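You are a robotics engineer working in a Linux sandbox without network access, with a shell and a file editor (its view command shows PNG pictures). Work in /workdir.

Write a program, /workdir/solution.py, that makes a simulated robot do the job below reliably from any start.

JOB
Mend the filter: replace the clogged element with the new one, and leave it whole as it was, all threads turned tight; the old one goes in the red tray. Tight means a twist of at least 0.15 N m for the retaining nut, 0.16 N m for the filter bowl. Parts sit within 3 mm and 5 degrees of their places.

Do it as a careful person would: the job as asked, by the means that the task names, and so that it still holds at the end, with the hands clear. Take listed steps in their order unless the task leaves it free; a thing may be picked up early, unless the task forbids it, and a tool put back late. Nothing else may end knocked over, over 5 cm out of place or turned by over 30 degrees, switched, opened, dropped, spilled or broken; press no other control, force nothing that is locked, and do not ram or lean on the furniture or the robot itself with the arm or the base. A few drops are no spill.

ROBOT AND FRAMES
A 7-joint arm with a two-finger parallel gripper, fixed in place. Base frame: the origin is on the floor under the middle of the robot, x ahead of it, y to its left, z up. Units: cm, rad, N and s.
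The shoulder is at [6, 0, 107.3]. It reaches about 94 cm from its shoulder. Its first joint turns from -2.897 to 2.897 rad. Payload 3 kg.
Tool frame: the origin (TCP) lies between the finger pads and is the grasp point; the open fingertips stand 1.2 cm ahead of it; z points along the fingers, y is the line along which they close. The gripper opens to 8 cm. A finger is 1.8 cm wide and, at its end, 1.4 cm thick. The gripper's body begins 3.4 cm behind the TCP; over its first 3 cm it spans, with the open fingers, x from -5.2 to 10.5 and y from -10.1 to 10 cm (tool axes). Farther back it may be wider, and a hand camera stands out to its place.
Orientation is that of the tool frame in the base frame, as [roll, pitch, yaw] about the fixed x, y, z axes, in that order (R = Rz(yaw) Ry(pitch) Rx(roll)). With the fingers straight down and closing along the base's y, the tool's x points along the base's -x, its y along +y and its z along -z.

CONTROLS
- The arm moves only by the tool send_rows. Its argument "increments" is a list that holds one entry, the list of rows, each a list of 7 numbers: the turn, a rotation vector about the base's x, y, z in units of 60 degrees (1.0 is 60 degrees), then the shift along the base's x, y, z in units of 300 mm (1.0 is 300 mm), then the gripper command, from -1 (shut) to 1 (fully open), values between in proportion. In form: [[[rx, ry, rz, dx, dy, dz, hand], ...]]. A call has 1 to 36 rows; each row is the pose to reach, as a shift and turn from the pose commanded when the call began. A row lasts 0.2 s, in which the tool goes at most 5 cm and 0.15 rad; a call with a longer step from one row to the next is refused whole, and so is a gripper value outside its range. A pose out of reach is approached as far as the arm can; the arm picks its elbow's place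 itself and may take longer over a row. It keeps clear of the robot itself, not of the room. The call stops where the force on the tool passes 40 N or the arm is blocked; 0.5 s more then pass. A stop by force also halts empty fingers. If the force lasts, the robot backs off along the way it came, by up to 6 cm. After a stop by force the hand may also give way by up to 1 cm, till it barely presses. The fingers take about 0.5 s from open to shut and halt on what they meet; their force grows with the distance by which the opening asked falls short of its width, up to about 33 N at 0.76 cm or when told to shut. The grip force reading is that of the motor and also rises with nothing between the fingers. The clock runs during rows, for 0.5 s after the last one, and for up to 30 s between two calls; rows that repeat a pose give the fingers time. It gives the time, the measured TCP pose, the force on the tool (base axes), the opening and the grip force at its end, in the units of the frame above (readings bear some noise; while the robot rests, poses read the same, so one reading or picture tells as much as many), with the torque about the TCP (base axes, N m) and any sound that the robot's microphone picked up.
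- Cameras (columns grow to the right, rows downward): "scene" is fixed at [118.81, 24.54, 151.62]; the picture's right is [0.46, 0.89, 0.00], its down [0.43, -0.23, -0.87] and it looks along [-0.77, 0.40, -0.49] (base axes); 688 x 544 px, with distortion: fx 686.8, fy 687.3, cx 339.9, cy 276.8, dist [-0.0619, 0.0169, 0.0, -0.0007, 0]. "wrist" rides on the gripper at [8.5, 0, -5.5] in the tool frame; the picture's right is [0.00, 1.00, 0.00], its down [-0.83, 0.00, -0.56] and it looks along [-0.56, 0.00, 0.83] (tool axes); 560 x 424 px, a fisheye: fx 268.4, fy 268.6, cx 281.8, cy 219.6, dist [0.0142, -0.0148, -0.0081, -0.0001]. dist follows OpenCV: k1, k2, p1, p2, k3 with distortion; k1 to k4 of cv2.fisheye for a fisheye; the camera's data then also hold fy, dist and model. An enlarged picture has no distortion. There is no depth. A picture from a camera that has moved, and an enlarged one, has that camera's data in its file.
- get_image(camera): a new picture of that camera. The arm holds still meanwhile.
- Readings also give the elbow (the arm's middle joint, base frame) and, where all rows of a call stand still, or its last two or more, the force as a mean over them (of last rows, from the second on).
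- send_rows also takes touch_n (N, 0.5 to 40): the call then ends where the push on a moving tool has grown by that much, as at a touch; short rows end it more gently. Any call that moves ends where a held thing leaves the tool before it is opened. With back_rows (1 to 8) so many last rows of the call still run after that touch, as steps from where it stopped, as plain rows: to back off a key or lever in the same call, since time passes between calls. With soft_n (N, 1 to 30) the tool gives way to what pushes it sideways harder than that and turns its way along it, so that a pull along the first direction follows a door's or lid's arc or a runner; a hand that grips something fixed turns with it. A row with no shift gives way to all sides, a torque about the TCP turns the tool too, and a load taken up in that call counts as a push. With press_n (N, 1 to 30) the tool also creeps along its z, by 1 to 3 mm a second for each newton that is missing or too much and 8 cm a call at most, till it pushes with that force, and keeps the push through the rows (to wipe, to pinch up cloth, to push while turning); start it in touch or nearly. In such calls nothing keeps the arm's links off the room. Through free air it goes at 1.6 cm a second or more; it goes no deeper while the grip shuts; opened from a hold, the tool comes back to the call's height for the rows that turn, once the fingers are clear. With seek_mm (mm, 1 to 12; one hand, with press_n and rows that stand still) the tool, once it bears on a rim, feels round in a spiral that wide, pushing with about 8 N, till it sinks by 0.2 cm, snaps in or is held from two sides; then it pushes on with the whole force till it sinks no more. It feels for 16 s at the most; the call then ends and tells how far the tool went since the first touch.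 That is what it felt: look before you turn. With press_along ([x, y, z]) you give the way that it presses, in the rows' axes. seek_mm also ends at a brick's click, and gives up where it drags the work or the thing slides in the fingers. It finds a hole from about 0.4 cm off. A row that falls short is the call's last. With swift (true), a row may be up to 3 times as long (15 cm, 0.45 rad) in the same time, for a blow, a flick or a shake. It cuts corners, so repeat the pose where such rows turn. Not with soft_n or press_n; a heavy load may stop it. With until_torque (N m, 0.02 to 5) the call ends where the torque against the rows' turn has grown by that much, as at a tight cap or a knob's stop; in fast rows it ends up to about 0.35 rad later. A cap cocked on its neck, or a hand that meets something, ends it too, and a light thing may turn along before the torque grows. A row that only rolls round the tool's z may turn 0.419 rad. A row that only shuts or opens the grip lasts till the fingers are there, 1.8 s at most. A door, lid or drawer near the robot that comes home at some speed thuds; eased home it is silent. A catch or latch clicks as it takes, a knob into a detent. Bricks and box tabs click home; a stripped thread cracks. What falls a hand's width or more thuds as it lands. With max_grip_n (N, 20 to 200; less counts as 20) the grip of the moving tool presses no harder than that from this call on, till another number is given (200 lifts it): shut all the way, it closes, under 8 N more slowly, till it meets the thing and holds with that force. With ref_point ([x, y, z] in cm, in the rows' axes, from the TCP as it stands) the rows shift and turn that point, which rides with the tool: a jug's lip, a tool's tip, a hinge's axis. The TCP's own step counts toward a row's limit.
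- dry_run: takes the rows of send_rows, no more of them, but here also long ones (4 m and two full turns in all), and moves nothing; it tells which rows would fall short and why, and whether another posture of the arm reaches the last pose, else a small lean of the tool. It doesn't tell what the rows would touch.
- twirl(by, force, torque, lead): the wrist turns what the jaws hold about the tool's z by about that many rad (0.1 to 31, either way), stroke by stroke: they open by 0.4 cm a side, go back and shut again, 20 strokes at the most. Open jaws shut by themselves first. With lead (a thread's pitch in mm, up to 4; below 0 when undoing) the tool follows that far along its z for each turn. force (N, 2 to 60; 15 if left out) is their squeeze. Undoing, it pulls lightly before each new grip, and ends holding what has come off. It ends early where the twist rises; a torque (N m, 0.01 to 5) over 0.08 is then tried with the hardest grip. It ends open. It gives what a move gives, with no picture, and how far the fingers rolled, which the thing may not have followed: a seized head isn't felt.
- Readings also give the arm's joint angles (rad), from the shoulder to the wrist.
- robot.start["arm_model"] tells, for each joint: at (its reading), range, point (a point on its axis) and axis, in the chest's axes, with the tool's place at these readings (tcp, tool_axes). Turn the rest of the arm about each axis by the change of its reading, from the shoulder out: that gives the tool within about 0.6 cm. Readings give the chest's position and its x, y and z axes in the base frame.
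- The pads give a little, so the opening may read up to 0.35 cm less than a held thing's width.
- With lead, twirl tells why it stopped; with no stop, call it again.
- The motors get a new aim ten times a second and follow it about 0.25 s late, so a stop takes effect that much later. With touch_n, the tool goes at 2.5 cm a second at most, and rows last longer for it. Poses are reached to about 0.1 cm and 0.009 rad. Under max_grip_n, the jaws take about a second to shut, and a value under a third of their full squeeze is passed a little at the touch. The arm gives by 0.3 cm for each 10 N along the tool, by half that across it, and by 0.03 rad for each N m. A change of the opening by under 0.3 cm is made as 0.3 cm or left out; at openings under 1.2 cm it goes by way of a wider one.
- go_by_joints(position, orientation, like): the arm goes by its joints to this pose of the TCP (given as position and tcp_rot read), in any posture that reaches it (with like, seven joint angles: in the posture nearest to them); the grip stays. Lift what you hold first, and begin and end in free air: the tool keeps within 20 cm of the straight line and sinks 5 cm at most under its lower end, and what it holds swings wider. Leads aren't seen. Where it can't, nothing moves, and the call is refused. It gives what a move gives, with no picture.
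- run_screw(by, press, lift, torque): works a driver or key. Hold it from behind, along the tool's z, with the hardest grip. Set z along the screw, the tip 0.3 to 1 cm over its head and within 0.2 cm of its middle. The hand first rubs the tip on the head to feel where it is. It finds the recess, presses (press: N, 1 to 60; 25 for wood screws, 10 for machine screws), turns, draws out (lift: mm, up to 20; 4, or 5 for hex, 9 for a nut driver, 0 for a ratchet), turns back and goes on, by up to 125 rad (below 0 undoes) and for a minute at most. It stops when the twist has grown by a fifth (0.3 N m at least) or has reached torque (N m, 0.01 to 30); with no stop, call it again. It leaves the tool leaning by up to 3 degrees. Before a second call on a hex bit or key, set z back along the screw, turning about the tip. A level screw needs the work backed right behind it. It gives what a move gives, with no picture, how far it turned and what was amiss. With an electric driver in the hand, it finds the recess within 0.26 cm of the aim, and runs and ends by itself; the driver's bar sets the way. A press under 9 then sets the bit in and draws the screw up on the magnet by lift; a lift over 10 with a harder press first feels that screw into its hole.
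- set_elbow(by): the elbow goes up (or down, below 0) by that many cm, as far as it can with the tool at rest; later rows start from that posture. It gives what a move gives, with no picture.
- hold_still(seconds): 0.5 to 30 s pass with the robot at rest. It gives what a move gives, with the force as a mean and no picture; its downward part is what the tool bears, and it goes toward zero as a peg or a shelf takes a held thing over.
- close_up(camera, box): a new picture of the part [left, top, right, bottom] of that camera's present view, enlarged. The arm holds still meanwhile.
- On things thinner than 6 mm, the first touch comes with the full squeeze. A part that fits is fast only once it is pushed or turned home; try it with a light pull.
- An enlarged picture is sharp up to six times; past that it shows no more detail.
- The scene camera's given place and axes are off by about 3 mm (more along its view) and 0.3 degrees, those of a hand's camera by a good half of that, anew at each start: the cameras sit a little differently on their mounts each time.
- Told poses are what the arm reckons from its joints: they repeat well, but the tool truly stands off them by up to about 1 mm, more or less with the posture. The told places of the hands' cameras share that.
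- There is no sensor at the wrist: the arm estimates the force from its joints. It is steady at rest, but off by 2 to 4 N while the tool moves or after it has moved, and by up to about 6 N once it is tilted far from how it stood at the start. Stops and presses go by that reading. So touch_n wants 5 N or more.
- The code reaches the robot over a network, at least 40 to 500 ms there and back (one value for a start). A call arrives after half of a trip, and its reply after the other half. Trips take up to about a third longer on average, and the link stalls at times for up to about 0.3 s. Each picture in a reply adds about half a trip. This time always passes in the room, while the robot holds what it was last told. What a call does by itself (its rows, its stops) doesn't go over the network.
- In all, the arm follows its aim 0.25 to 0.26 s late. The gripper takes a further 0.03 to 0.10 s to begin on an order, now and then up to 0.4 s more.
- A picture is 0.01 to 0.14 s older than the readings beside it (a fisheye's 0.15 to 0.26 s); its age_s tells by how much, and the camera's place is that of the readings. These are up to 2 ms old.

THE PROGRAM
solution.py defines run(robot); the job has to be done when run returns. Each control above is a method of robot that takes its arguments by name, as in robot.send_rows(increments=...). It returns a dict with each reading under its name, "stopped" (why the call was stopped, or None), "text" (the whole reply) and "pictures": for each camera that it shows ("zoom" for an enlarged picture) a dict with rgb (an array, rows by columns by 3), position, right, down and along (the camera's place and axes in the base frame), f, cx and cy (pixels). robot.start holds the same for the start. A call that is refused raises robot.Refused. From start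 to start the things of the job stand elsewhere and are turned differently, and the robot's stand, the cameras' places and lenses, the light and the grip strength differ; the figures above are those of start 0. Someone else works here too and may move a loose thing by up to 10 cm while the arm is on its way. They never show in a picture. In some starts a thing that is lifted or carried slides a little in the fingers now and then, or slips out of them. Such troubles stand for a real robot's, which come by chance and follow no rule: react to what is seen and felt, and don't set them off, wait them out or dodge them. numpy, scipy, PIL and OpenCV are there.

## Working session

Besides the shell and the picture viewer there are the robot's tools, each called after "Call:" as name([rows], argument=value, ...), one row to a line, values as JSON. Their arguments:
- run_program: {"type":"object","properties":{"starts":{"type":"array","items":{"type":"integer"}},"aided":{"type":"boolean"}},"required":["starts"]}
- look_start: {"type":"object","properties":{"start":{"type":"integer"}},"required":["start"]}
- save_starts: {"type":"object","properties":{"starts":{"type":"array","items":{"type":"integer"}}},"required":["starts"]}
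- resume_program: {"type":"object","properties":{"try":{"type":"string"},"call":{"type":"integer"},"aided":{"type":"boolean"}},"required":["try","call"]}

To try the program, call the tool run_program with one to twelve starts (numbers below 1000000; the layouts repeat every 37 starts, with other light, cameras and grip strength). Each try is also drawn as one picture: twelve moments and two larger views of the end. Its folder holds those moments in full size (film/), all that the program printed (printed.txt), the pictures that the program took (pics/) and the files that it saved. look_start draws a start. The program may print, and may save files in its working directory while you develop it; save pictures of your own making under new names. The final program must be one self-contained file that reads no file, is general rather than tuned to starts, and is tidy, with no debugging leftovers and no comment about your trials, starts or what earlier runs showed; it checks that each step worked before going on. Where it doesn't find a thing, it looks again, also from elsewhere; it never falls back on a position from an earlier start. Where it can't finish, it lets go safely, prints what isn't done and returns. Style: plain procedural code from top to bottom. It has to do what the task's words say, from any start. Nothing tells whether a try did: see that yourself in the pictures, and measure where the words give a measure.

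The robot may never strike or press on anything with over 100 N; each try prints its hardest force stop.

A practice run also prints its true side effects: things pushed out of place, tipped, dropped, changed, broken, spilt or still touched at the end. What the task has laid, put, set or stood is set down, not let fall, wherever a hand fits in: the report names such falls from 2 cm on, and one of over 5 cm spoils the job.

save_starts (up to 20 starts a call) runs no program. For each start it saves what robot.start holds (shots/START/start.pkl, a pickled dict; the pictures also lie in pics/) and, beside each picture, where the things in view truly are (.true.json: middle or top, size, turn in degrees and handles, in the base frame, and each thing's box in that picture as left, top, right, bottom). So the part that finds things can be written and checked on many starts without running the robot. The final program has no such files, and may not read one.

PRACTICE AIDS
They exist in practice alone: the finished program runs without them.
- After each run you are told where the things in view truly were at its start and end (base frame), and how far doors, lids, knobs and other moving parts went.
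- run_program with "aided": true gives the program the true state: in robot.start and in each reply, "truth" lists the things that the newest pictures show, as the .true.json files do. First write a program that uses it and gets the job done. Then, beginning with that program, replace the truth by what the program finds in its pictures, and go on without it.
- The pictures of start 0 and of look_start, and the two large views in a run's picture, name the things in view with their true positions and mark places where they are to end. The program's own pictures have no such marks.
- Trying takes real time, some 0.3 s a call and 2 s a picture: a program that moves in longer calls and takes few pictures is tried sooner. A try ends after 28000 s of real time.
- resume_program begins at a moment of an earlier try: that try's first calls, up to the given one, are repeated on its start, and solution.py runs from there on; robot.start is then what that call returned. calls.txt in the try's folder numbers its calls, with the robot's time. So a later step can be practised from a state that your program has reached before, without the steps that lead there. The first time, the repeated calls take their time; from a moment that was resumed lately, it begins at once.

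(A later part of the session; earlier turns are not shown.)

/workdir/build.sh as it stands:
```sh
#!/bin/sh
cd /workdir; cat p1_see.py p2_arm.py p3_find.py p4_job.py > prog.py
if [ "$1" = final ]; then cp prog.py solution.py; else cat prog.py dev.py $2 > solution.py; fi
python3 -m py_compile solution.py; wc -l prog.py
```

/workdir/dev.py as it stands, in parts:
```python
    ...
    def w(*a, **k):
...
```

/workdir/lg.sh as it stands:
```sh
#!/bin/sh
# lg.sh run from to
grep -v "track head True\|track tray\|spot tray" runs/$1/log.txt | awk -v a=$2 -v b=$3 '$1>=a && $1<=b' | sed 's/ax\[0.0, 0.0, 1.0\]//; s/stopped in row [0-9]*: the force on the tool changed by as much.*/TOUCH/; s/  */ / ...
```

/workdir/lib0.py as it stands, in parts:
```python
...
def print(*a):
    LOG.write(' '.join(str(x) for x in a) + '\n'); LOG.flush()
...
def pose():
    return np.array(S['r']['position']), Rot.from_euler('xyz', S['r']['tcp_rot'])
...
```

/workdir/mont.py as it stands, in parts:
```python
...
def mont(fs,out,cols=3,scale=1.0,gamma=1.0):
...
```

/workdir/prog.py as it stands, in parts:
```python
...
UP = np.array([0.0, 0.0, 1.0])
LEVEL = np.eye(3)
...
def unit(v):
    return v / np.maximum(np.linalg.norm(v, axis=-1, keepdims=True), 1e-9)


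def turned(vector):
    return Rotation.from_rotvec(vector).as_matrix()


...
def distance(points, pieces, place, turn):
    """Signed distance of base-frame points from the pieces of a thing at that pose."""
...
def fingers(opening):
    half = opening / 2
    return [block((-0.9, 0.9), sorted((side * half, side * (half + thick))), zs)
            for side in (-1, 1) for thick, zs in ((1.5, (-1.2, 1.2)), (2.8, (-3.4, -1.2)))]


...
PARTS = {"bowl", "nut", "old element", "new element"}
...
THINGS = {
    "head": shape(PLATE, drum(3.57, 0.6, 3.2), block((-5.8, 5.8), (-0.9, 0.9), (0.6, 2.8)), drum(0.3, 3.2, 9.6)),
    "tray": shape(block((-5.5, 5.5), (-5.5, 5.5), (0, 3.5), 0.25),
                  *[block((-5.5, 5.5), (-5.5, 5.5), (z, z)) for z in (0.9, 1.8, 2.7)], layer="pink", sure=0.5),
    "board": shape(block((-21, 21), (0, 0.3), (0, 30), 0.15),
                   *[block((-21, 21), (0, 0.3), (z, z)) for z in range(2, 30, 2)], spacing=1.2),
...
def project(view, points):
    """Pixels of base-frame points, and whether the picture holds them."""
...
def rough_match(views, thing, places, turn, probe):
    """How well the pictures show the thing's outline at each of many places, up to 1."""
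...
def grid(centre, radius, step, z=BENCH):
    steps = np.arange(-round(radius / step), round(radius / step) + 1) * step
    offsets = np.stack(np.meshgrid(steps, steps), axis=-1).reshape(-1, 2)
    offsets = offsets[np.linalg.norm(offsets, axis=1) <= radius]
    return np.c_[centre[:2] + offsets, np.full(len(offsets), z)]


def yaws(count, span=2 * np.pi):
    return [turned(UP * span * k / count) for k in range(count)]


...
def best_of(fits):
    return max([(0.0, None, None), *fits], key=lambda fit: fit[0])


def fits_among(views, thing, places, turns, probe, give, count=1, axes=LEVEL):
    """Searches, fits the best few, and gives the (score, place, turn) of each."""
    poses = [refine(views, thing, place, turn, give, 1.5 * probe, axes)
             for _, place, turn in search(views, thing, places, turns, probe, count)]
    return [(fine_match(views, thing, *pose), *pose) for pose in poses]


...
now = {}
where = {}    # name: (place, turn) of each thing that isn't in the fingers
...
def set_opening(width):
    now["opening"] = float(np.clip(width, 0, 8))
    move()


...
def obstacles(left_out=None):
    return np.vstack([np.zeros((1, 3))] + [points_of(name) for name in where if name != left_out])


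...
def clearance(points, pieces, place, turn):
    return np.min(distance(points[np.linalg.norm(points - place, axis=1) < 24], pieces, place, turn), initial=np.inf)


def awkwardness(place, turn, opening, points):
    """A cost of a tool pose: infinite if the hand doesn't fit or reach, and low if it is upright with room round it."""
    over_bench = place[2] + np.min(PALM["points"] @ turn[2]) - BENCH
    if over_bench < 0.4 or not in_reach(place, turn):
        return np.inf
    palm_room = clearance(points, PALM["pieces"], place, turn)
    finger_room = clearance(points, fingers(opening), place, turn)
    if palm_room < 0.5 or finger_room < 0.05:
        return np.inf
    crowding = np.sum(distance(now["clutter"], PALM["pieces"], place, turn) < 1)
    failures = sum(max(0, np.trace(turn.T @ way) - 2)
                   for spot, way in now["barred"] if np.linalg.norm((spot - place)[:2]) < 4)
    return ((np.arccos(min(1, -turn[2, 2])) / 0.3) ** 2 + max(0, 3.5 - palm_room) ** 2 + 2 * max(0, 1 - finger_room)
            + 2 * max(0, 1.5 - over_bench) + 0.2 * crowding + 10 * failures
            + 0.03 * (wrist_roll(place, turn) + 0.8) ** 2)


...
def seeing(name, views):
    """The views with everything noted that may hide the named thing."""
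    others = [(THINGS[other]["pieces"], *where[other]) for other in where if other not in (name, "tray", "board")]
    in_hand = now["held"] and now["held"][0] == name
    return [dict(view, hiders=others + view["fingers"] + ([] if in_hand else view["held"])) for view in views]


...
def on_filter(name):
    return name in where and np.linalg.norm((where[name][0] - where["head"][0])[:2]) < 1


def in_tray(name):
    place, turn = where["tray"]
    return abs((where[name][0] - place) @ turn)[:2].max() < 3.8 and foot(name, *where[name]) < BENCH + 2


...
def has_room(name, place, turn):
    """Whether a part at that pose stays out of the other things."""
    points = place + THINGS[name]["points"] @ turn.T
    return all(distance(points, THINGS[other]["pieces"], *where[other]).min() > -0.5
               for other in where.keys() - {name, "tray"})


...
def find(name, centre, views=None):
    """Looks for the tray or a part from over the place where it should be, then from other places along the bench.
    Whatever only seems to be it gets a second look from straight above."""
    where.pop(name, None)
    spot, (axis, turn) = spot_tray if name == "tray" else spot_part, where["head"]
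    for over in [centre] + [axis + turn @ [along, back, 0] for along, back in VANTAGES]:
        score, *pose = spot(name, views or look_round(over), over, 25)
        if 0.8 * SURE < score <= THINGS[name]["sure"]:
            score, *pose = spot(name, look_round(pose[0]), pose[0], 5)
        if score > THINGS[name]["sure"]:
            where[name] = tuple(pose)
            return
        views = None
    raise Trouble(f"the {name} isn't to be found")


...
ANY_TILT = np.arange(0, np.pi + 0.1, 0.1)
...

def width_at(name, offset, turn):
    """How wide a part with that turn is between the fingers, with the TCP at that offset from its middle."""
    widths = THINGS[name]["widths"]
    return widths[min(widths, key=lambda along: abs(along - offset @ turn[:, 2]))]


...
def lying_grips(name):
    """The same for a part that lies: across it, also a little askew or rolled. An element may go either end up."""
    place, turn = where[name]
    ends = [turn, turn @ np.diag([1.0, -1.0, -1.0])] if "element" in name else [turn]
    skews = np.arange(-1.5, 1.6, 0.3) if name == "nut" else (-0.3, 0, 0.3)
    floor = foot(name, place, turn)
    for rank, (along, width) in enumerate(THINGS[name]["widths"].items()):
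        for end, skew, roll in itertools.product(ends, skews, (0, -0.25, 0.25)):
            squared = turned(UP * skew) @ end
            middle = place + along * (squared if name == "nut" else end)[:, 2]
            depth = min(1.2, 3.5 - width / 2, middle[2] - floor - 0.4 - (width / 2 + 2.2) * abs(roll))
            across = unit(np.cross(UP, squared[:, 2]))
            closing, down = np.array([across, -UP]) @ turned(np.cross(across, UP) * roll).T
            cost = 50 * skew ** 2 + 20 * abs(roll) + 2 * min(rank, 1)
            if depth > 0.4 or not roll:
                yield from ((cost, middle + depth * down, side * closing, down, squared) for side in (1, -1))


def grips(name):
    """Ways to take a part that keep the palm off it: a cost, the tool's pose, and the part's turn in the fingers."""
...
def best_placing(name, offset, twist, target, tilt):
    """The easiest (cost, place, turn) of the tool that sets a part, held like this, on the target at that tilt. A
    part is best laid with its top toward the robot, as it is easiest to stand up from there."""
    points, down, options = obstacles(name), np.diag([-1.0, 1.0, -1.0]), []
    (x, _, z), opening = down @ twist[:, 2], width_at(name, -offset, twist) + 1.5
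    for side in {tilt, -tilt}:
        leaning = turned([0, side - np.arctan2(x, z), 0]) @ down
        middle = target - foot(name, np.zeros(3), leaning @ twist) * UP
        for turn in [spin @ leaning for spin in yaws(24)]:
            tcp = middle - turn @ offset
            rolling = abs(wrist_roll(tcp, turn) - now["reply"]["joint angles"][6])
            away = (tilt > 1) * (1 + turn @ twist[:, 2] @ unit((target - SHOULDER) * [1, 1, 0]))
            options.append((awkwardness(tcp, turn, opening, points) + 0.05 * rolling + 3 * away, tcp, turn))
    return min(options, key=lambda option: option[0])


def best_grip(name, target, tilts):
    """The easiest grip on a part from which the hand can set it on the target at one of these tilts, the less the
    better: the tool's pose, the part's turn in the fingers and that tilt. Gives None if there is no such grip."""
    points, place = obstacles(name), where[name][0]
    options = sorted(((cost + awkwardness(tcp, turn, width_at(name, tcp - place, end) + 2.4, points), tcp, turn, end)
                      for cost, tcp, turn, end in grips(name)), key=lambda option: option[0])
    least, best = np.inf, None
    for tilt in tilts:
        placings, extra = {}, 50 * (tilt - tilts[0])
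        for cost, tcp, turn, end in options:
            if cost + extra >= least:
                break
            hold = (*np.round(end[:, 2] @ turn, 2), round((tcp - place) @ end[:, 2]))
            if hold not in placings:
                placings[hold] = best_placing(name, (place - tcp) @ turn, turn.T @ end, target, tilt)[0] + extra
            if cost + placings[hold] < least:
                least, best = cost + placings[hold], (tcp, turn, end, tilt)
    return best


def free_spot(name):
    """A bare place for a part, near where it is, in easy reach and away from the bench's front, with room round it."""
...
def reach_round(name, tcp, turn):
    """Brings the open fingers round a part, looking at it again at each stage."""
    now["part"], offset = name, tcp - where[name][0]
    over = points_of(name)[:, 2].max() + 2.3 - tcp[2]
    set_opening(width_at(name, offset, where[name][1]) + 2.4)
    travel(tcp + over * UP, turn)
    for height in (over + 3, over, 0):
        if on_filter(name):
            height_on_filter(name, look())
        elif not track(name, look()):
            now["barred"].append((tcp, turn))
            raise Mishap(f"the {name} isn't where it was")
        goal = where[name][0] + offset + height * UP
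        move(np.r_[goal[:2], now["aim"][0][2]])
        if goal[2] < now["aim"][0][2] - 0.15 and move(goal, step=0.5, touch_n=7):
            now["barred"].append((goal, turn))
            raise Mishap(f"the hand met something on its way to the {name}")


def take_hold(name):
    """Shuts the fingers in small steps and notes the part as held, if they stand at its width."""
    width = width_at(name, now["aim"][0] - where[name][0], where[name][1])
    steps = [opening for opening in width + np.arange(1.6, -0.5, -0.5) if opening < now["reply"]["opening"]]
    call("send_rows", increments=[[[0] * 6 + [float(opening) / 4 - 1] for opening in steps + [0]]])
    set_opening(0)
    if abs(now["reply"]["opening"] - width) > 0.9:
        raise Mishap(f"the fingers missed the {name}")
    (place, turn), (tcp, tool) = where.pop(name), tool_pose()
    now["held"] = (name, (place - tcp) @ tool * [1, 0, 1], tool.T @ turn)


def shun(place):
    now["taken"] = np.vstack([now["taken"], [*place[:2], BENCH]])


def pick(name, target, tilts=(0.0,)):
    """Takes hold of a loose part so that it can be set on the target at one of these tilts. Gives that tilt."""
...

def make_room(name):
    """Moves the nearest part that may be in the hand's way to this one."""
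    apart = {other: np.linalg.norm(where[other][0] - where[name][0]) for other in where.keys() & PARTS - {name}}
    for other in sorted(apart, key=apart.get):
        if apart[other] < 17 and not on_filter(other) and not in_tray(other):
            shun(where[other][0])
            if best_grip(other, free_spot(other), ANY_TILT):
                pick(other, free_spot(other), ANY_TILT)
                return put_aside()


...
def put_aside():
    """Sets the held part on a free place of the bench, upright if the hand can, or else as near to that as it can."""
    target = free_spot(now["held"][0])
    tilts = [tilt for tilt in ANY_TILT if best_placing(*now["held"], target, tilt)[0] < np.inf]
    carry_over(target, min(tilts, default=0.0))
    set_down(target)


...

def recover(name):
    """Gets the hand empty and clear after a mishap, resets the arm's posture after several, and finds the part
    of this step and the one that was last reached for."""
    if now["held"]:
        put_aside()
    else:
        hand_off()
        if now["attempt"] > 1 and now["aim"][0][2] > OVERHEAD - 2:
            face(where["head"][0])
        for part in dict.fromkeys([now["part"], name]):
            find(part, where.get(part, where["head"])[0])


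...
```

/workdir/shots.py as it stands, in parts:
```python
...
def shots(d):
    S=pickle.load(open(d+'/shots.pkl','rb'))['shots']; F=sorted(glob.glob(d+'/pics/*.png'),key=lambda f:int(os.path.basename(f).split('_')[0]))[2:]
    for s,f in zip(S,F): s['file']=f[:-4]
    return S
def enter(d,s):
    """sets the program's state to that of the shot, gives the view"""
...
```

View /workdir/runs/039_start65/film.png

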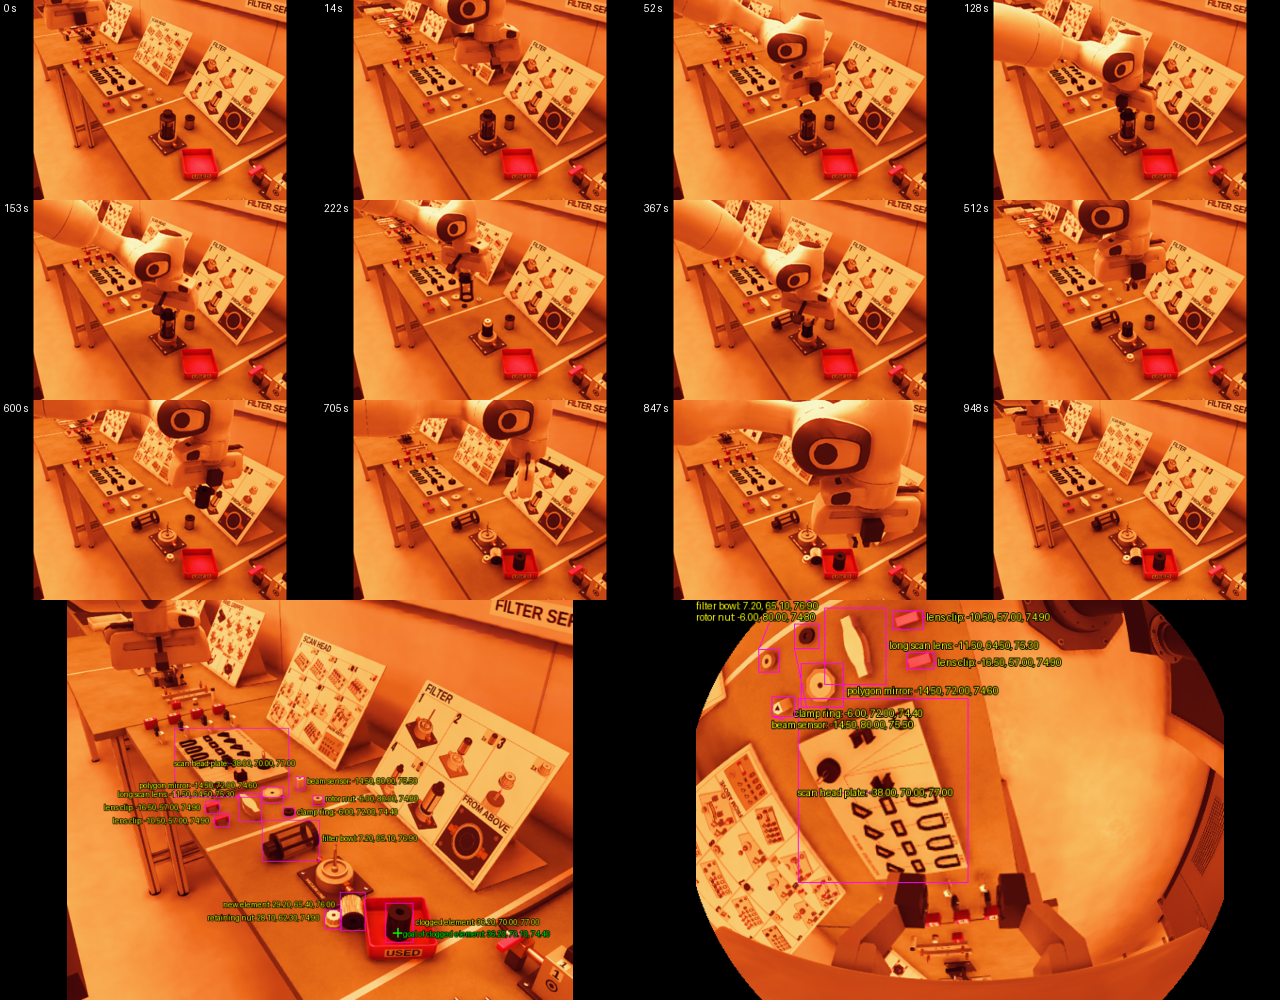

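```bash
cd /workdir && ./lg.sh 039_start54 585 667 210 | head -50; cat mont.py | head -30; grep -n "get_image" runs/039_start65/calls.txt | sed -n '60,90p'
```

```text
 585.6 hold None 4.16 40.70
 589.5 held old element ([0.05,0.0,-0.59] ax[1.0,0.0,0.02]) score 0.42 ([14.75,69.95,80.89] ax[-0.71,-0.71,-0.0]) true [15.1,70.0,80.4] tilt 89 yaw 134.0
 590.8 ! discard Mishap('the hand has no room to put the old element down')
 590.8 > recover old element
 590.8 > put_aside
 590.8 free spot old element [11.75,72.01,74.0]
 600.9 held old element ([-0.11,0.01,-0.63] ax[1.0,0.0,0.02]) score 0.44 ([11.6,71.98,87.3] ax[0.64,-0.0,0.76]) true [11.8,72.1,87.0] tilt 39 yaw -120.0
 605.9 * send_rows (12.33 72.01 80.75) op 4.13 F (-0.30 0.30 0.50) T 0.16 q3 0.3 q7 -0.9 el 117 TOUCH
 605.9 lower gap 3.80
 605.9 ! put_aside Mishap('something is in the way of the old element')
 605.9 ! recover Mishap('something is in the way of the old element')
 605.9 > recover old element
 605.9 > put_aside
 605.9 free spot old element [9.75,69.01,74.0]
 609.9 held old element ([-0.56,-0.02,-0.63] ax[1.0,0.0,0.02]) score 0.56 ([9.47,69.05,85.98] ax[0.55,-0.15,0.82]) true [9.9,69.1,86.1] tilt 33 yaw -138.0
 615.5 * send_rows (10.50 68.81 80.97) op 4.13 F (1.70 -1.70 1.20) T 0.25 q3 0.3 q7 -0.7 el 114 TOUCH
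 615.5 lower gap 3.59
 615.5 ! put_aside Mishap('something is in the way of the old element')
 615.5 ! recover Mishap('something is in the way of the old element')
 615.5 > recover old element
 615.5 > put_aside
 615.5 free spot old element [9.75,74.01,74.0]
 619.5 held old element ([-0.31,-0.02,-0.69] ax[1.0,0.0,0.02]) score 0.46 ([9.78,73.97,86.17] ax[0.57,-0.0,0.82]) true [10.1,74.1,86.1] tilt 33 yaw -123.0
 624.1 * send_rows (10.61 74.07 80.96) op 4.13 F (0.60 -1.40 0.60) T 0.42 q3 0.2 q7 -0.9 el 113 TOUCH
 624.1 lower gap 3.81
 624.1 ! put_aside Mishap('something is in the way of the old element')
 624.1 ! recover Mishap('something is in the way of the old element')
 624.1 > recover old element
 624.1 > put_aside
 624.1 free spot old element [12.75,75.01,74.0]
 627.8 held old element ([-0.75,-0.03,-0.69] ax[1.0,0.0,0.02]) score 0.56 ([12.54,74.95,84.74] ax[0.55,0.15,0.82]) true [13.0,75.2,85.0] tilt 33 yaw -108.0
 633.0 * send_rows (13.69 75.25 80.93) op 4.13 F (0.30 -1.80 1.30) T 0.37 q3 0.2 q7 -0.9 el 117 TOUCH
 633.0 lower gap 3.42
 633.0 ! put_aside Mishap('something is in the way of the old element')
 633.0 ! recover Mishap('something is in the way of the old element')
 633.0 > recover old element
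 633.0 > put_aside
 633.0 free spot old element [16.75,72.01,74.0]
 636.4 held old element ([-0.52,-0.04,-0.66] ax[1.0,0.0,0.02]) score 0.58 ([16.88,71.97,81.71] ax[0.48,-0.0,0.88]) true [17.3,72.1,81.8] tilt 27 yaw -125.0
 639.1 * send_rows (17.58 72.01 81.09) op 4.13 F (0.40 -1.80 1.70) T 0.19 q3 0.2 q7 -0.8 el 115 TOUCH
 639.1 lower gap 3.70
 639.1 ! put_aside Mishap('something is in the way of the old element')
 639.1 ! recover Mishap('something is in the way of the old element')
 639.1 > recover old element
 639.1 > put_aside
 639.1 free spot old element [14.75,68.01,74.0]
 643.9 held old element ([-0.82,-0.05,-0.66] ax[1.0,0.0,0.02]) score 0.58 ([14.61,68.08,84.09] ax[0.49,-0.29,0.83]) true [15.1,67.9,84.5] tilt 33 yaw -153.0
 649.0 * send_rows (15.64 67.48 80.94) op 4.13 F (3.20 -1.70 0.20) T -0.02 q3 0.2 q7 -0.7 el 111 TOUCH
 649.0 lower gap 3.35
 649.0 ! put_aside Mishap('something is in the way of the old element')
import sys,cv2,numpy as np,os
def mont(fs,out,cols=3,scale=1.0,gamma=1.0):
    ims=[cv2.imread(f) if isinstance(f,str) else f for f in fs]
    H=max(i.shape[0] for i in ims);W=max(i.shape[1] for i in ims)
    o=[]
    for f,i in zip(fs,ims):
        if gamma!=1: i=(255*(i/255.)**gamma).astype(np.uint8)
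        i=cv2.copyMakeBorder(i,0,H-i.shape[0],0,W-i.shape[1],0)
        if isinstance(f,str): cv2.putText(i,os.path.basename(f)[:-4],(5,18),0,0.6,(0,255,0),1)
        o.append(i)
    while len(o)%cols: o.append(np.zeros_like(o[0]))
    m=np.vstack([np.hstack(o[r:r+cols]) for r in range(0,len(o),cols)])
    if scale!=1: m=cv2.resize(m,None,fx=scale,fy=scale,interpolation=cv2.INTER_AREA)
    cv2.imwrite(out,m)
if __name__=='__main__':
    cols=int(os.environ.get('C',3)); mont(sys.argv[1:],os.environ.get('O','v/a.png'),cols,float(os.environ.get('S',1)),float(os.environ.get('G',1)))
230:230 673.0 s get_image
232:232 676.4 s get_image
234:234 695.0 s get_image
236:236 698.4 s get_image
238:238 701.8 s get_image
240:240 705.2 s get_image
242:242 726.3 s get_image
244:244 729.6 s get_image
246:246 733.1 s get_image
248:248 736.5 s get_image
250:250 745.4 s get_image
252:252 748.8 s get_image
254:254 752.2 s get_image
256:256 755.6 s get_image
258:258 774.1 s get_image
260:260 777.5 s get_image
262:262 781.0 s get_image
264:264 784.4 s get_image
266:266 800.6 s get_image
268:268 804.0 s get_image
270:270 807.4 s get_image
272:272 810.8 s get_image
274:274 828.5 s get_image
276:276 831.9 s get_image
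278:278 835.3 s get_image
280:280 838.7 s get_image
282:282 847.2 s get_image
284:284 850.6 s get_image
286:286 854.0 s get_image
288:288 857.4 s get_image
290:290 878.6 s get_image
```

```bash
cd /workdir && cat shots.py; cat resume.py | head -40; python3 mont.py runs/039_start65/pics/$(ls runs/039_start65/pics | grep png | awk -F_ '$1>=250' | head -1) >/dev/null; ls runs/039_start65/pics | grep png | tr '\n' ' ' | cut -c900-1700; ./lg.sh 039_start88 480 700 200 | grep -v "track\|height" | head -30
```

```text
import sys,pickle,glob,json,os,warnings,numpy as np,cv2
warnings.simplefilter('ignore')
import prog as M
from prog import *
N={'bowl': 'filter bowl', 'nut': 'retaining nut', 'old element': 'clogged element', 'new element': 'new element','tray':'red tray'}
def shots(d):
    S=pickle.load(open(d+'/shots.pkl','rb'))['shots']; F=sorted(glob.glob(d+'/pics/*.png'),key=lambda f:int(os.path.basename(f).split('_')[0]))[2:]
    for s,f in zip(S,F): s['file']=f[:-4]
    return S
def enter(d,s):
    """sets the program's state to that of the shot, gives the view"""
    f=s['file']
    pic=json.load(open(f+'.json')); pic['rgb']=cv2.imread(f+'.png')[...,::-1].copy()
    now.update(reply=s['reply'],held=s['held'],mount=s['mount']); now.setdefault('taken',np.zeros((0,3))); now.setdefault('clutter',np.zeros((0,3))); where.clear(); where.update(s['where'])
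    class R:
        def get_image(self,camera): return {'pictures':{camera:pic}}
    now['robot']=R(); now['aim']=tool_pose()
    return look()
"""resume.py run call [python]: builds solution.py that goes on from that call of that run"""
import sys,pickle,base64,os
d,call='runs/'+sys.argv[1],int(sys.argv[2])
P=pickle.load(open(d+'/shots.pkl','rb')); s=[s for s in P['shots'] if s['n']<=call][-1]
print(s['n'],s['reply']['time_s'],s['held'] and s['held'][0],{k:v[0].round(1).tolist() for k,v in s['where'].items()})
blob=base64.b64encode(pickle.dumps(dict(where=s['where'],held=s['held'],mount=s['mount'],taken=P['taken'],clutter=P['clutter']))).decode()
open('/tmp/res.py','w').write('''
import base64 as _b
def survey():
    S=_pickle.loads(_b.b64decode(%r))
    where.update(S.pop('where')); now.update(S); now['opening']=0 if now['held'] else now['reply']['opening']
    %s
_discard=discard
def discard(name):
    if not in_tray(name): _discard(name)
'''%(blob,sys.argv[3] if len(sys.argv)>3 else 'pass'))
os.system('./build.sh x /tmp/res.py')
_wrist.png 264_wrist.png 267_wrist.png 269_wrist.png 271_wrist.png 273_wrist.png 275_wrist.png 278_wrist.png 280_wrist.png 282_wrist.png 284_wrist.png 286_wrist.png 288_wrist.png 290_wrist.png 292_wrist.png 295_wrist.png 297_wrist.png 299_wrist.png 301_wrist.png 303_wrist.png 305_wrist.png 307_wrist.png 309_wrist.png 312_wrist.png 314_wrist.png 316_wrist.png 318_wrist.png 320_wrist.png 322_wrist.png 324_wrist.png 326_wrist.png 329_wrist.png 331_wrist.png 333_wrist.png 335_wrist.png 337_wrist.png 339_wrist.png 341_wrist.png 343_wrist.png 
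 492.4 spot bowl (0.57 [38.89,62.93,76.71] ax[-0.98,-0.2,-0.08]) true [39.0,62.3,76.9] tilt 90 yaw -69.0
 492.4 > take_off bowl
 492.4 > take_off nut
 538.4 reached nut [29.88,67.96,84.33]
 604.7 * twirl (29.75 67.95 84.58) op 3.92 F (1.10 0.50 -1.80) T 0.05 q3 0.9 q7 -3.4 el 119 fingers rolled: -15.533 strokes: 6
 625.9 reached nut [29.84,67.92,84.64]
 691.9 * twirl (29.73 68.02 84.96) op 3.89 F (-0.50 -3.10 -1.30) T 0.04 q3 0.8 q7 -3.4 el 120 fingers rolled: -15.533 strokes: 6
```

```bash
cd /workdir && grep -n "DROP" runs/039_start88/log.txt; ./lg.sh 039_start88 700 900 200 | grep -v "height" | head -24; cat > /tmp/t65.py <<'E'
import sys; sys.path.insert(0,'/workdir')
from shots import *
d='runs/039_start65'; S=shots(d)
T=[s for s in S if 660<s['reply']['time_s']<940]
pl=np.array([29.2,65.4,75.98])
for k in range(0,len(T)-3,4):
    views=[enter(d,s) for s in T[k:k+4]]
    vs=seeing('new element',views)
    best=best_of(f for sp in yaws(24) for f in fits_among(vs,THINGS['new element'],grid(pl,0.3,0.3,pl[2]),[sp@turned([np.pi/2,0,0])],0.2,[1,1,.15,.02,.02,.2]))
    r=rough_match(vs,THINGS['new element'],best[1][None],best[2],0.35)
    print(T[k]['file'][-9:],np.round(T[k]['reply']['position']),round(best[0],2),best[1].round(2),best[2][:,2].round(2),'rough',r.round(2),'room',has_room('new element',*best[1:]))
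print({k:v[0].round(1) for k,v in where.items()})
import mont
ims=[]
for s in T[:4]+T[8:12]:
    v=enter(d,s); u,w,_=project(v,pl[None]); im=cv2.imread(s['file']+'.png'); 
    im=cv2.getRectSubPix(im,(130,130),(float(u[0]),float(w[0]))); ims.append(cv2.resize(im,None,fx=2.5,fy=2.5,interpolation=cv2.INTER_CUBIC))
mont.mont(ims,'v/a.png',4)
E
python3 /tmp/t65.py
```

```text
31: 202.3   DROP bowl ([40.88, 67.69, 92.12] ax[-0.21, -0.35, 0.91])
75: 760.9   DROP nut ([19.66, 60.9, 86.24] ax[-0.05, -0.28, 0.96])
93: 820.8  DROP old element ([16.57, 70.34, 88.07] ax[-0.05, -0.37, 0.93])
132: 964.8  DROP new element ([29.43, 61.81, 88.1] ax[-0.13, -0.36, 0.92])
 713.2 reached nut [29.74,67.91,84.83]
 750.7 * twirl (29.78 67.93 85.50) op 2.46 F (-1.00 -1.10 -2.00) T -0.01 q3 0.8 q7 -3.4 el 120 it has come off its thread and is still held fingers rolled: -9.25 strokes: 4
 753.9 hold None 2.46 41.00
 753.9 > put_aside
 753.9 free spot nut [15.79,57.91,74.0]
 760.9 DROP nut ([19.66,60.9,86.24] ax[-0.05,-0.28,0.96])
 764.5 * send_rows (19.61 60.59 87.25) op 0.00 F (-1.20 -1.70 -0.60) T -0.05 q3 0.8 q7 -2.7 el 129 heard: thud
 765.9 ! put_aside Mishap('the nut slipped out of the fingers')
 765.9 ! take_off Mishap('the nut slipped out of the fingers')
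 765.9 > recover nut
 769.0 > find nut [19.67,60.87,86.23]
 784.9 spot nut (1.00 [18.96,56.56,75.03] ax[0.0,0.0,-1.0]) true [18.9,56.6,74.9] tilt 180 yaw -152.0
 784.9 > take_off nut
 784.9 > discard old element
 784.9 grip [29.79,67.96,81.57] ax[0.02,-0.08,-1.0] roll -0.59 tilt 0.00
 809.9 reached old element [29.83,68.07,81.52]
 813.5 hold None 3.86 40.90
 820.8 DROP old element ([16.57,70.34,88.07] ax[-0.05,-0.37,0.93])
 823.9 * send_rows (16.42 69.75 89.71) op 0.00 F (-2.40 -1.10 -0.20) T -0.05 q3 0.6 q7 0.0 el 128 heard: thud
 825.3 ! discard Mishap('the old element slipped out of the fingers')
 825.3 > recover old element
 828.3 > find old element [16.53,70.34,88.04]
 846.3 spot old element (0.75 [16.76,72.17,77.04] ) true [16.7,72.1,77.0] tilt 0 yaw 2.0
 846.3 > discard old element
251_wrist [ 24.  66. 104.] 0.75 [29.19 65.45 76.02] [-0.86  0.51  0.01] rough [0.44] room False
260_wrist [ 35.  69. 104.] 0.71 [29.18 65.54 76.08] [ 0.86 -0.51  0.01] rough [0.44] room False
269_wrist [ 33.  63. 104.] 0.72 [29.18 65.5  76.08] [ 0.86 -0.51  0.01] rough [0.44] room False
278_wrist [  6.  71. 104.] 0.7 [29.09 65.4  76.13] [-0.85  0.53 -0.  ] rough [0.48] room False
286_wrist [ 20.  58. 104.] 0.76 [29.19 65.44 76.05] [-0.86  0.51  0.01] rough [0.47] room False
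295_wrist [ 19.  74. 104.] 0.73 [29.15 65.46 76.07] [-0.86  0.51  0.01] rough [0.53] room False
303_wrist [ 23.  73. 104.] 0.75 [29.19 65.48 76.04] [-0.86  0.5   0.01] rough [0.5] room False
312_wrist [ 52.  59. 104.] 0.5 [28.89 65.27 75.97] [ 0.93 -0.38 -0.  ] rough [0.35] room False
320_wrist [ 33.  64. 104.] 0.69 [29.19 65.51 76.1 ] [ 0.86 -0.51  0.01] rough [0.42] room False
329_wrist [-16.  63. 104.] 0.61 [29.28 65.23 76.02] [-0.83  0.56 -0.  ] rough [0.48] room False
337_wrist [-32.  65. 104.] 0.5 [29.55 65.24 76.04] [-0.82  0.58 -0.  ] rough [0.28] room False
{'head': array([19.8, 68.1, 74. ]), 'board': array([15.3, 92. , 74. ]), 'bowl': array([ 7.2, 65.1, 76.8]), 'nut': array([28.2, 63.7, 75. ]), 'tray': array([36.1, 70.1, 74. ]), 'old element': array([36.2, 70. , 77. ])}
```

View /workdir/v/a.png

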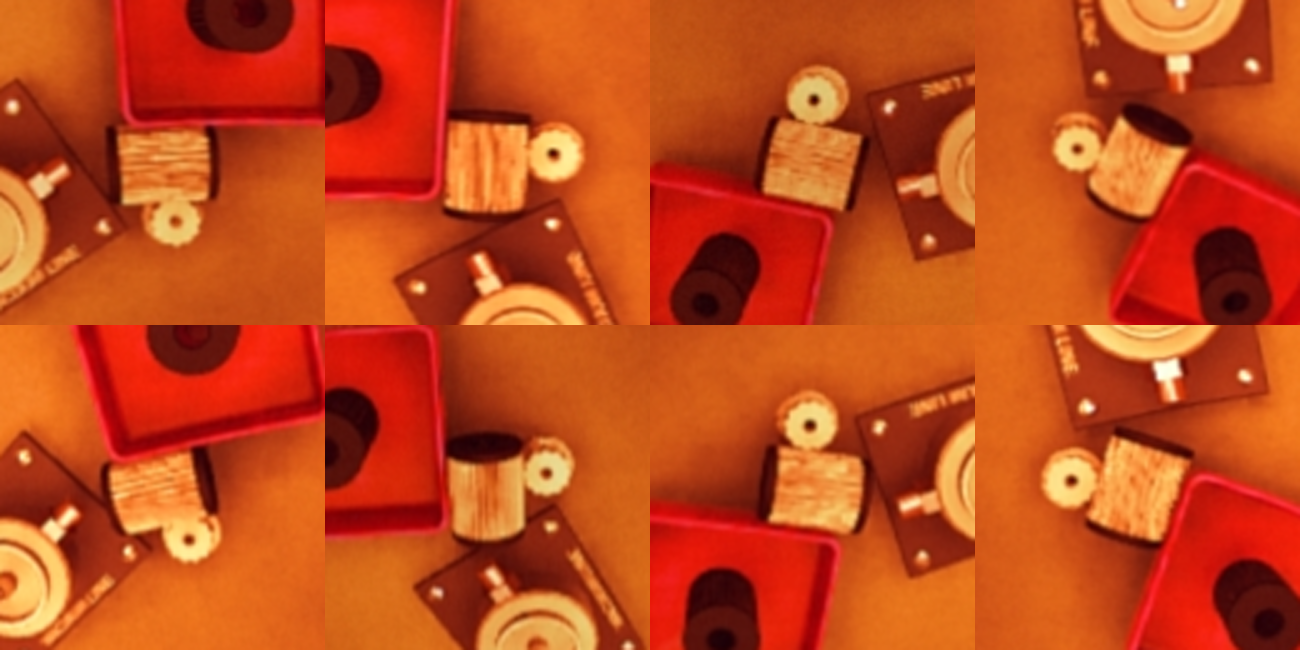

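```bash
cd /workdir && ./lg.sh 039_start88 846 935 200 | grep -v "height" | head -24; echo; ./lg.sh 039_start65 543 640 200 | grep -v "height" | head -24; echo;  grep -A16 "DROP old" runs/039_start97/log.txt | cut -c1-170; grep -l "dropped" runs/*/*.txt 2>/dev/null | head; ls runs/039_start88
```

```text
 846.3 spot old element (0.75 [16.76,72.17,77.04] ) true [16.7,72.1,77.0] tilt 0 yaw 2.0
 846.3 > discard old element
 846.3 grip [16.77,72.17,78.81] ax[0.06,0.06,-1.0] roll -2.49 tilt 0.00
 854.0 track old element True 0.98 ([16.72,72.13,77.04] ) true [16.7,72.1,77.0] tilt 0 yaw 2.0
 858.7 track old element True 0.96 ([16.78,72.17,77.04] ) true [16.7,72.1,77.0] tilt 0 yaw 2.0
 863.3 track old element True 0.79 ([16.73,72.16,77.04] ) true [16.7,72.1,77.0] tilt 0 yaw 2.0
 867.7 reached old element [16.7,72.19,78.77]
 872.0 hold None 3.94 40.30
 876.1 held old element ([-0.19,0.04,1.8] ax[0.09,-0.0,-1.0]) score 0.99 ([14.91,69.93,78.84] ax[-0.01,0.01,1.0]) true [14.9,70.0,78.9] tilt 1 yaw -44.0
 883.7 * send_rows (14.89 70.03 78.79) op 3.94 F (-1.20 -2.30 0.60) T 0.20 q3 0.7 q7 -1.2 el 118 TOUCH
 883.7 lower gap -0.04
 886.6 track old element True 0.67 ([14.89,70.02,77.02] ax[-0.01,0.01,1.0]) true [14.9,70.0,77.0] tilt 0 yaw -44.0
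 886.6 > put_on new element
 886.6 > stand_up new element
 886.6 grip [36.53,57.91,78.45] ax[-0.0,0.17,-0.98] roll -0.52 tilt 0.00
 896.1 track new element False 0.24 ([36.53,57.91,76.61] ax[-0.0,0.0,1.0]) true [36.4,56.2,76.6] tilt 0 yaw -124.0
 896.1 ! reach_round Mishap("the new element isn't where it was")
 896.1 ! put_on Mishap("the new element isn't where it was")
 896.1 > recover new element
 900.0 > find new element [36.53,57.91,76.61]
 917.8 spot new element (0.65 [36.5,56.15,76.56] ax[-0.0,-0.0,1.0]) true [36.4,56.2,76.6] tilt 0 yaw -124.0
 917.8 > put_on new element
 917.8 > stand_up new element
 917.8 grip [36.5,56.14,78.4] ax[0.09,0.15,-0.98] roll -3.11 tilt 0.00

 543.0 DROP old element ([33.6,70.26,88.06] ax[-0.16,-0.34,0.93])
 546.0 * send_rows (33.34 69.65 89.74) op 0.00 F (0.80 1.90 0.20) T 0.08 q3 0.3 q7 0.2 el 127 heard: thud
 547.1 ! discard Mishap('the old element slipped out of the fingers')
 547.1 > recover old element
 549.6 > find old element [33.62,70.26,88.05]
 565.1 spot old element (0.76 [34.34,71.79,77.09] ax[0.0,-0.0,1.0]) true [34.3,71.8,77.0] tilt 0 yaw -29.0
 565.1 > discard old element
 565.1 grip [34.34,71.78,78.86] ax[-0.04,0.08,-1.0] roll -0.92 tilt 0.00
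 574.5 track old element True 0.79 ([34.37,71.77,77.09] ax[0.0,-0.0,1.0]) true [34.3,71.8,77.0] tilt 0 yaw -29.0
 578.3 track old element True 0.82 ([34.39,71.77,77.09] ax[0.0,-0.0,1.0]) true [34.3,71.8,77.0] tilt 0 yaw -29.0
 582.1 track old element True 0.86 ([34.36,71.78,77.09] ax[0.0,-0.0,1.0]) true [34.3,71.8,77.0] tilt 0 yaw -29.0
 585.8 reached old element [34.34,71.73,78.79]
 589.5 hold None 3.93 27.10
 592.1 held old element ([0.1,-0.06,1.78] ax[-0.09,0.0,-1.0]) score 0.91 ([36.13,69.91,78.0] ) true [36.1,69.9,78.0] tilt 1 yaw -44.0
 592.1 > find tray [36.09,69.94,74.4]
 615.9 held old element ([0.14,-0.05,1.85] ax[-0.09,0.0,-1.0]) score 0.94 ([36.09,70.0,78.25] ax[-0.01,-0.0,1.0]) true [36.1,69.9,78.3] tilt 1 yaw 16.0
 621.6 * send_rows (36.21 69.98 78.84) op 3.93 F (0.70 1.50 1.20) T -0.09 q3 0.5 q7 -1.6 el 114 TOUCH
 621.6 lower gap -0.02
 624.2 track old element True 0.77 ([36.19,70.04,77.01] ax[-0.0,0.0,1.0]) true [36.2,70.0,77.0] tilt 0 yaw 16.0
 624.2 > put_on new element
 624.2 > stand_up new element
 624.2 grip [17.37,80.49,78.48] ax[0.04,0.17,-0.98] roll -3.01 tilt 0.00
 631.9 track new element True 0.89 ([17.27,80.58,76.64] ax[-0.0,-0.0,1.0]) true [17.3,80.5,76.6] tilt 0 yaw 83.0
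 635.9 track new element True 0.83 ([17.3,80.58,76.64] ax[-0.0,-0.0,1.0]) true [17.3,80.5,76.6] tilt 0 yaw 83.0

 589.6  DROP old element ([17.11, 75.07, 87.9] ax[-0.02, -0.24, 0.97])
 592.8    * send_rows (17.10 74.63 89.61) op 0.00 F (-0.30 0.40 0.40) T -0.02 q3 0.2 q7 -0.6 el 126  heard: thud
 594.0 ! discard Mishap('the old element slipped out of the fingers')
 594.0 > recover old element
 597.0  > find old element [17.14, 75.07, 87.93]
 614.3   spot old element (0.72 [17.55, 78.04, 77.02] ax[-0.01, -0.0, 1.0]) true [17.5, 78.1, 77.0] tilt 0 yaw 18.0
 614.3 > discard old element
 614.3  grip [17.54, 78.04, 78.72] ax[0.0, 0.0, -1.0] roll 1.42 tilt 0.00
 634.4  track old element True 0.86 ([17.48, 78.07, 77.02] ax[-0.01, -0.0, 1.0]) true [17.5, 78.1, 77.0] tilt 0 yaw 18.0
 638.6  track old element True 0.86 ([17.5, 78.06, 77.02] ax[-0.01, -0.0, 1.0]) true [17.5, 78.1, 77.0] tilt 0 yaw 18.0
 642.8  track old element True 0.87 ([17.46, 78.08, 77.02] ax[-0.01, -0.0, 1.0]) true [17.5, 78.1, 77.0] tilt 0 yaw 18.0
 647.1  reached old element [17.41, 78.07, 78.76]
 650.8  hold None 3.94 25.20
 655.9  held old element ([-0.1, 0.03, 1.8] ax[0.01, 0.0, -1.0]) score 0.95 ([14.84, 75.02, 80.88] ax[-0.0, -0.0, 1.0]) true [14.8, 75.1, 80.9] tilt 0 yaw 93.0
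 658.9  spot tray (0.74 [14.71, 75.67, 74.0] ax[0.0, 0.0, 1.0]) true [14.7, 75.0, 74.4] tilt None yaw -180.0
 658.9  track tray True 0.74 ([14.71, 75.67, 74.0] ax[0.0, 0.0, 1.0]) true [14.7, 75.0, 74.4] tilt None yaw -180.0
 660.9  held old element ([-0.1, 0.03, 1.81] ax[0.01, 0.0, -1.0]) score 0.94 ([14.74, 75.7, 78.06] ax[-0.0, -0.0, 1.0]) true [14.7, 75.7, 78.1] tilt 0 yaw 93.0
calls.txt
film
film.png
log.txt
pics
printed.txt
shots.pkl
solution.py
```

```bash
cd /workdir && python3 - <<'E'
def rep(s,a,b):
    assert s.count(a)==1,(a,s.count(a))
    return s.replace(a,b)
s=open('p4_job.py').read()
s=rep(s,'''def width_at(name, offset, turn):
    """How wide a part with that turn is between the fingers, with the TCP at that offset from its middle."""
    widths = THINGS[name]["widths"]
    return widths[min(widths, key=lambda along: abs(along - offset @ turn[:, 2]))]
''','''def grip_width(name, place, turn, tcp, tool):
    """How wide a part at that pose is between the fingers of the tool at that pose."""
    if "element" in name and abs(turn[:, 2] @ tool[:, 1]) > 0.7:
        return 2 * THINGS[name]["origin"]
    widths = THINGS[name]["widths"]
    return widths[min(widths, key=lambda along: abs(along - (tcp - place) @ turn[:, 2]))]
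''')
s=rep(s,'''    """The same for a part that lies: across it, also a little askew or rolled. An element may go either end up."""
    place, turn = where[name]
    ends = [turn, turn @ np.diag([1.0, -1.0, -1.0])] if "element" in name else [turn]
''','''    """The same for a part that lies: across it, also a little askew or rolled. An element may go either end up, and
    can be taken by its ends too."""
    place, turn = where[name]
    ends = [turn, turn @ np.diag([1.0, -1.0, -1.0])] if "element" in name else [turn]
    if "element" in name:
        yield from ((10, place - 0.7 * UP, unit(end[:, 2] * [1, 1, 0]), -UP, turn) for end in ends)
''')
s=rep(s,'''    points, down, options = obstacles(name), np.diag([-1.0, 1.0, -1.0]), []
    (x, _, z), opening = down @ twist[:, 2], width_at(name, -offset, twist) + 1.5
    for side in {tilt, -tilt}:
        leaning = turned([0, side - np.arctan2(x, z), 0]) @ down
''','''    points, down, options = obstacles(name), np.diag([-1.0, 1.0, -1.0]), [(np.inf, None, None)]
    (x, y, z), width = down @ twist[:, 2], grip_width(name, offset, twist, np.zeros(3), LEVEL)
    leans = [side - np.arctan2(x, z) for side in {tilt, -tilt}]
    if abs(y) > 0.7:    # held by its ends, it can only be laid down
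        leans = [-0.3, 0.0, 0.3] if abs(tilt - np.pi / 2) < 0.05 else []
    for lean in leans:
        leaning = turned([0, lean, 0]) @ down
''')
s=rep(s,"awkwardness(tcp, turn, opening, points) + 0.05","awkwardness(tcp, turn, width, 1.5, points) + 0.05")
s=rep(s,'''    options = sorted(((cost + awkwardness(tcp, turn, width_at(name, tcp - place, end) + 2.4, points), tcp, turn, end)
                      for cost, tcp, turn, end in grips(name)), key=lambda option: option[0])
    least, best = np.inf, None
''','''    options = [(cost + awkwardness(tcp, turn, grip_width(name, place, end, tcp, turn), 2.4, points), tcp, turn, end)
               for cost, tcp, turn, end in grips(name)]
    options.sort(key=lambda option: option[0])
    least, best = np.inf, None
''')
s=rep(s,"set_opening(width_at(name, offset, where[name][1]) + 2.4)","set_opening(grip_width(name, *where[name], tcp, turn) + 2.4)")
s=rep(s,'''width = width_at(name, now["aim"][0] - where[name][0], where[name][1])''','''width = grip_width(name, *where[name], *now["aim"])''')
s=rep(s,'''def make_room(name):
    """Moves the nearest part that may be in the hand's way to this one."""
    apart = {other: np.linalg.norm(where[other][0] - where[name][0]) for other in where.keys() & PARTS - {name}}
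    for other in sorted(apart, key=apart.get):
        if apart[other] < 17 and not on_filter(other) and not in_tray(other):
            shun(where[other][0])
            if best_grip(other, free_spot(other), ANY_TILT):
                pick(other, free_spot(other), ANY_TILT)
                return put_aside()
''','''def neighbours(name, radius):
    """The parts loose on the bench within the radius of this one, the nearest first."""
    apart = {other: np.linalg.norm(where[other][0] - where[name][0]) for other in PARTS - {name}}
    return [other for other in sorted(apart, key=apart.get)
            if apart[other] < radius and not on_filter(other) and not in_tray(other)]


def make_room(name):
    """Moves the nearest part that may be in the hand's way to this one."""
    for other in neighbours(name, 17):
        shun(where[other][0])
        if best_grip(other, free_spot(other), ANY_TILT):
            pick(other, free_spot(other), ANY_TILT)
            return put_aside()
''')
s=rep(s,'''def recover(name):
    """Gets the hand empty and clear after a mishap, resets the arm's posture after several, and finds the part
    of this step and the one that was last reached for."""''','''def recover():
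    """Gets the hand empty and clear after a mishap, resets the arm's posture after several, and finds the part that
    was last reached for and any that it may have knocked."""''')
s=rep(s,'''        for part in dict.fromkeys([now["part"], name]):
            find(part, where.get(part, where["head"])[0])
''','''        find(now["part"], where[now["part"]][0])
        for other in neighbours(now["part"], 9):
            find(other, where[other][0])
''')
s=rep(s,"recover(name)","recover()")
open('p4_job.py','w').write(s)

s=open('p2_arm.py').read()
s=rep(s,'''def awkwardness(place, turn, opening, points):
    """A cost of a tool pose: infinite if the hand doesn't fit or reach, and low if it is upright with room round it."""''','''def awkwardness(place, turn, width, play, points):
    """A cost of a tool pose at which the fingers go between that width and so much more: infinite if the hand doesn't
    fit or reach, and low if it is upright with room round it."""''')
s=rep(s,"clearance(points, fingers(opening), place, turn)","clearance(points, fingers(width) + fingers(width + play), place, turn)")
open('p2_arm.py','w').write(s)

s=open('p3_find.py').read()
s=rep(s,'''    """Whether a part at that pose stays out of the other things."""
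    points = place + THINGS[name]["points"] @ turn.T
    return all(distance(points, THINGS[other]["pieces"], *where[other]).min() > -0.5
               for other in where.keys() - {name, "tray"})
''','''    """Whether a part at that pose stays out of the filter, and its middle out of what it may have knocked aside."""
    points = place + THINGS[name]["points"] @ turn.T
    return all(distance(points if on_filter(other) else place, THINGS[other]["pieces"], *where[other]).min() > -0.5
               for other in where.keys() - {name, "tray"})
''')
s=rep(s,'''    where.pop(name, None)
''','')
open('p3_find.py','w').write(s)
E
./build.sh; awk 'length>120' prog.py; grep -n "width_at" prog.py mc*.py | head; sed -n 218,226p runs/039_start65/calls.txt; grep -n "" runs/039_start54/calls.txt | awk '$2>=505 && $2<=516'; cat mc4.py | head -50
```

```text
1191 prog.py
mc3.py:19:                points=obstacles(name); return any(awkwardness(g[1],g[2],width_at(name,g[1]-p,g[3])+2.4,points)<np.inf for g in grips(name))
218 653.5 s send_rows
219 655.0 s send_rows
220 657.9 s send_rows
221 659.0 s send_rows
222 660.5 s send_rows
223 661.8 s send_rows
224 662.9 s send_rows
225 666.0 s send_rows
226 666.1 s get_image
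141:141 505.1 s send_rows
142:142 507.2 s send_rows
143:143 510.1 s send_rows
144:144 511.1 s send_rows
145:145 512.2 s send_rows
146:146 513.5 s send_rows
147:147 514.6 s send_rows
"""least tilt reachable in one grip for a part lying on a free spot, by its yaw against the way to the robot"""
import sys,pickle,glob,time,collections
from shots import *
res=collections.defaultdict(list); T=[]
for d in sorted(glob.glob('runs/032_*'))[::2]:
    P=pickle.load(open(d+'/shots.pkl','rb')); S=P['shots']
    name=sys.argv[1].replace('_',' ')
    s=[s for s in S if s['held'] and s['held'][0]==name][-1]
    now.update(reply=s['reply'],held=None,taken=P['taken'],clutter=P['clutter'],barred=[])
    thing=THINGS[name]; tilt,h=thing['rests'][-1]
    for k in range(8):
        where.clear(); where.update(s['where']); where[name]=(where['head'][0]+8*where['head'][1][:,0],LEVEL)
        p=free_spot(name)+h*UP; R=turned(UP*(bearing(p)+np.pi+k*np.pi/4))@turned([0,tilt,0]); where[name]=(p,R)
        ok=ANY_TILT<0.9*np.arctan2(thing['pieces'][0]['radius'],thing['origin'])
        t=time.time(); g=best_grip(name,free_spot(name),ANY_TILT[ok|((ANY_TILT>1.5)&(ANY_TILT<tilt+0.1))]); T.append(time.time()-t)
        res[k*45].append(g and round(float(g[3]),1))
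for k,v in res.items(): print(k,v)
print('cpu',np.percentile(T,[50,100]).round(1))
```

```bash
cd /workdir && sed -i 's/width_at(name,g\[1\]-p,g\[3\])+2.4,points/grip_width(name,p,g[3],g[1],g[2]),2.4,points/' mc3.py && python3 resume.py 039_start65 223
```

```text
1191 prog.py
212 639.6 None {'head': [19.8, 68.1, 74.0], 'board': [15.3, 92.0, 74.0], 'new element': [17.3, 80.6, 76.6], 'bowl': [7.2, 65.1, 76.8], 'nut': [28.2, 63.7, 75.0], 'tray': [36.1, 70.1, 74.0], 'old element': [36.2, 70.0, 77.0]}
```

Call:
resume_program(try="039_start65", call=223, aided=true)

```text
start 65: the program ran to its end; ended at 980 s after 120 calls; force stops 0; side effects: none; picture: runs/040_start65/film.png
truly, at the start (base frame, cm): new element middle [17.3, 80.5, 76.6], turned 83.0 degrees; retaining nut middle [19.7, 68.0, 83.3], turned 0.0 degrees; filter bowl middle [19.7, 68.0, 82.7], turned 0.0 degrees; clogged element middle [19.7, 68.0, 79.8], turned 0.0 degrees; red tray top [36.1, 70.0, 74.4], turned -120.0 degrees; lens clip middle [-10.5, 57.0, 74.9], turned 0.0 degrees; lens clip middle [-16.5, 57.0, 74.9], turned 0.0 degrees; long scan lens middle [-11.5, 64.5, 75.3], turned 0.0 degrees; clamp ring middle [-6.0, 72.0, 74.4], turned 180.0 degrees
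truly, at the end (base frame, cm): new element middle [29.2, 65.4, 76.0], turned -120.0 degrees; retaining nut middle [28.1, 62.3, 74.9], turned 75.0 degrees; filter bowl middle [7.2, 65.1, 76.9], turned -179.0 degrees; clogged element middle [36.2, 70.0, 77.0], turned 16.0 degrees; red tray top [36.2, 70.1, 74.4], turned -120.0 degrees; waste tray middle [36.2, 70.1, 75.7], turned 60.0 degrees; air supply lever middle [51.2, 79.0, 81.7], turned to 0.0 degrees (shut 0.0, open 90.0); hose plug middle [53.3, 61.4, 74.7], turned -88.0 degrees; hose plug middle [53.3, 69.2, 74.7], turned -88.0 degrees; hose plug middle [55.7, 57.5, 74.7], turned -88.0 degrees; hose plug middle [55.7, 65.3, 74.7], turned -88.0 degrees; hose plug middle [55.7, 73.1, 74.7], turned -88.0 degrees
truly, parts that move: air supply lever turns from 0 (shut) to 90 (open) degrees: 0 at the start, 0 to 0 on the way, 0 at the end
Trying again, as the new element isn't where it was.
Trying again, as the hand had no room to take the new element.
Trying again, as the hand had no room to take the new element.
Trying again, as the hand had no room to take the new element.
Trying again, as the hand had no room to take the new element.
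Trying again, as the hand had no room to take the new element.
Stopped, as the hand had no room to take the new element. Not done: put the new element on; screw the nut tight; screw the bowl tight; check that the old element is still in the tray.
```

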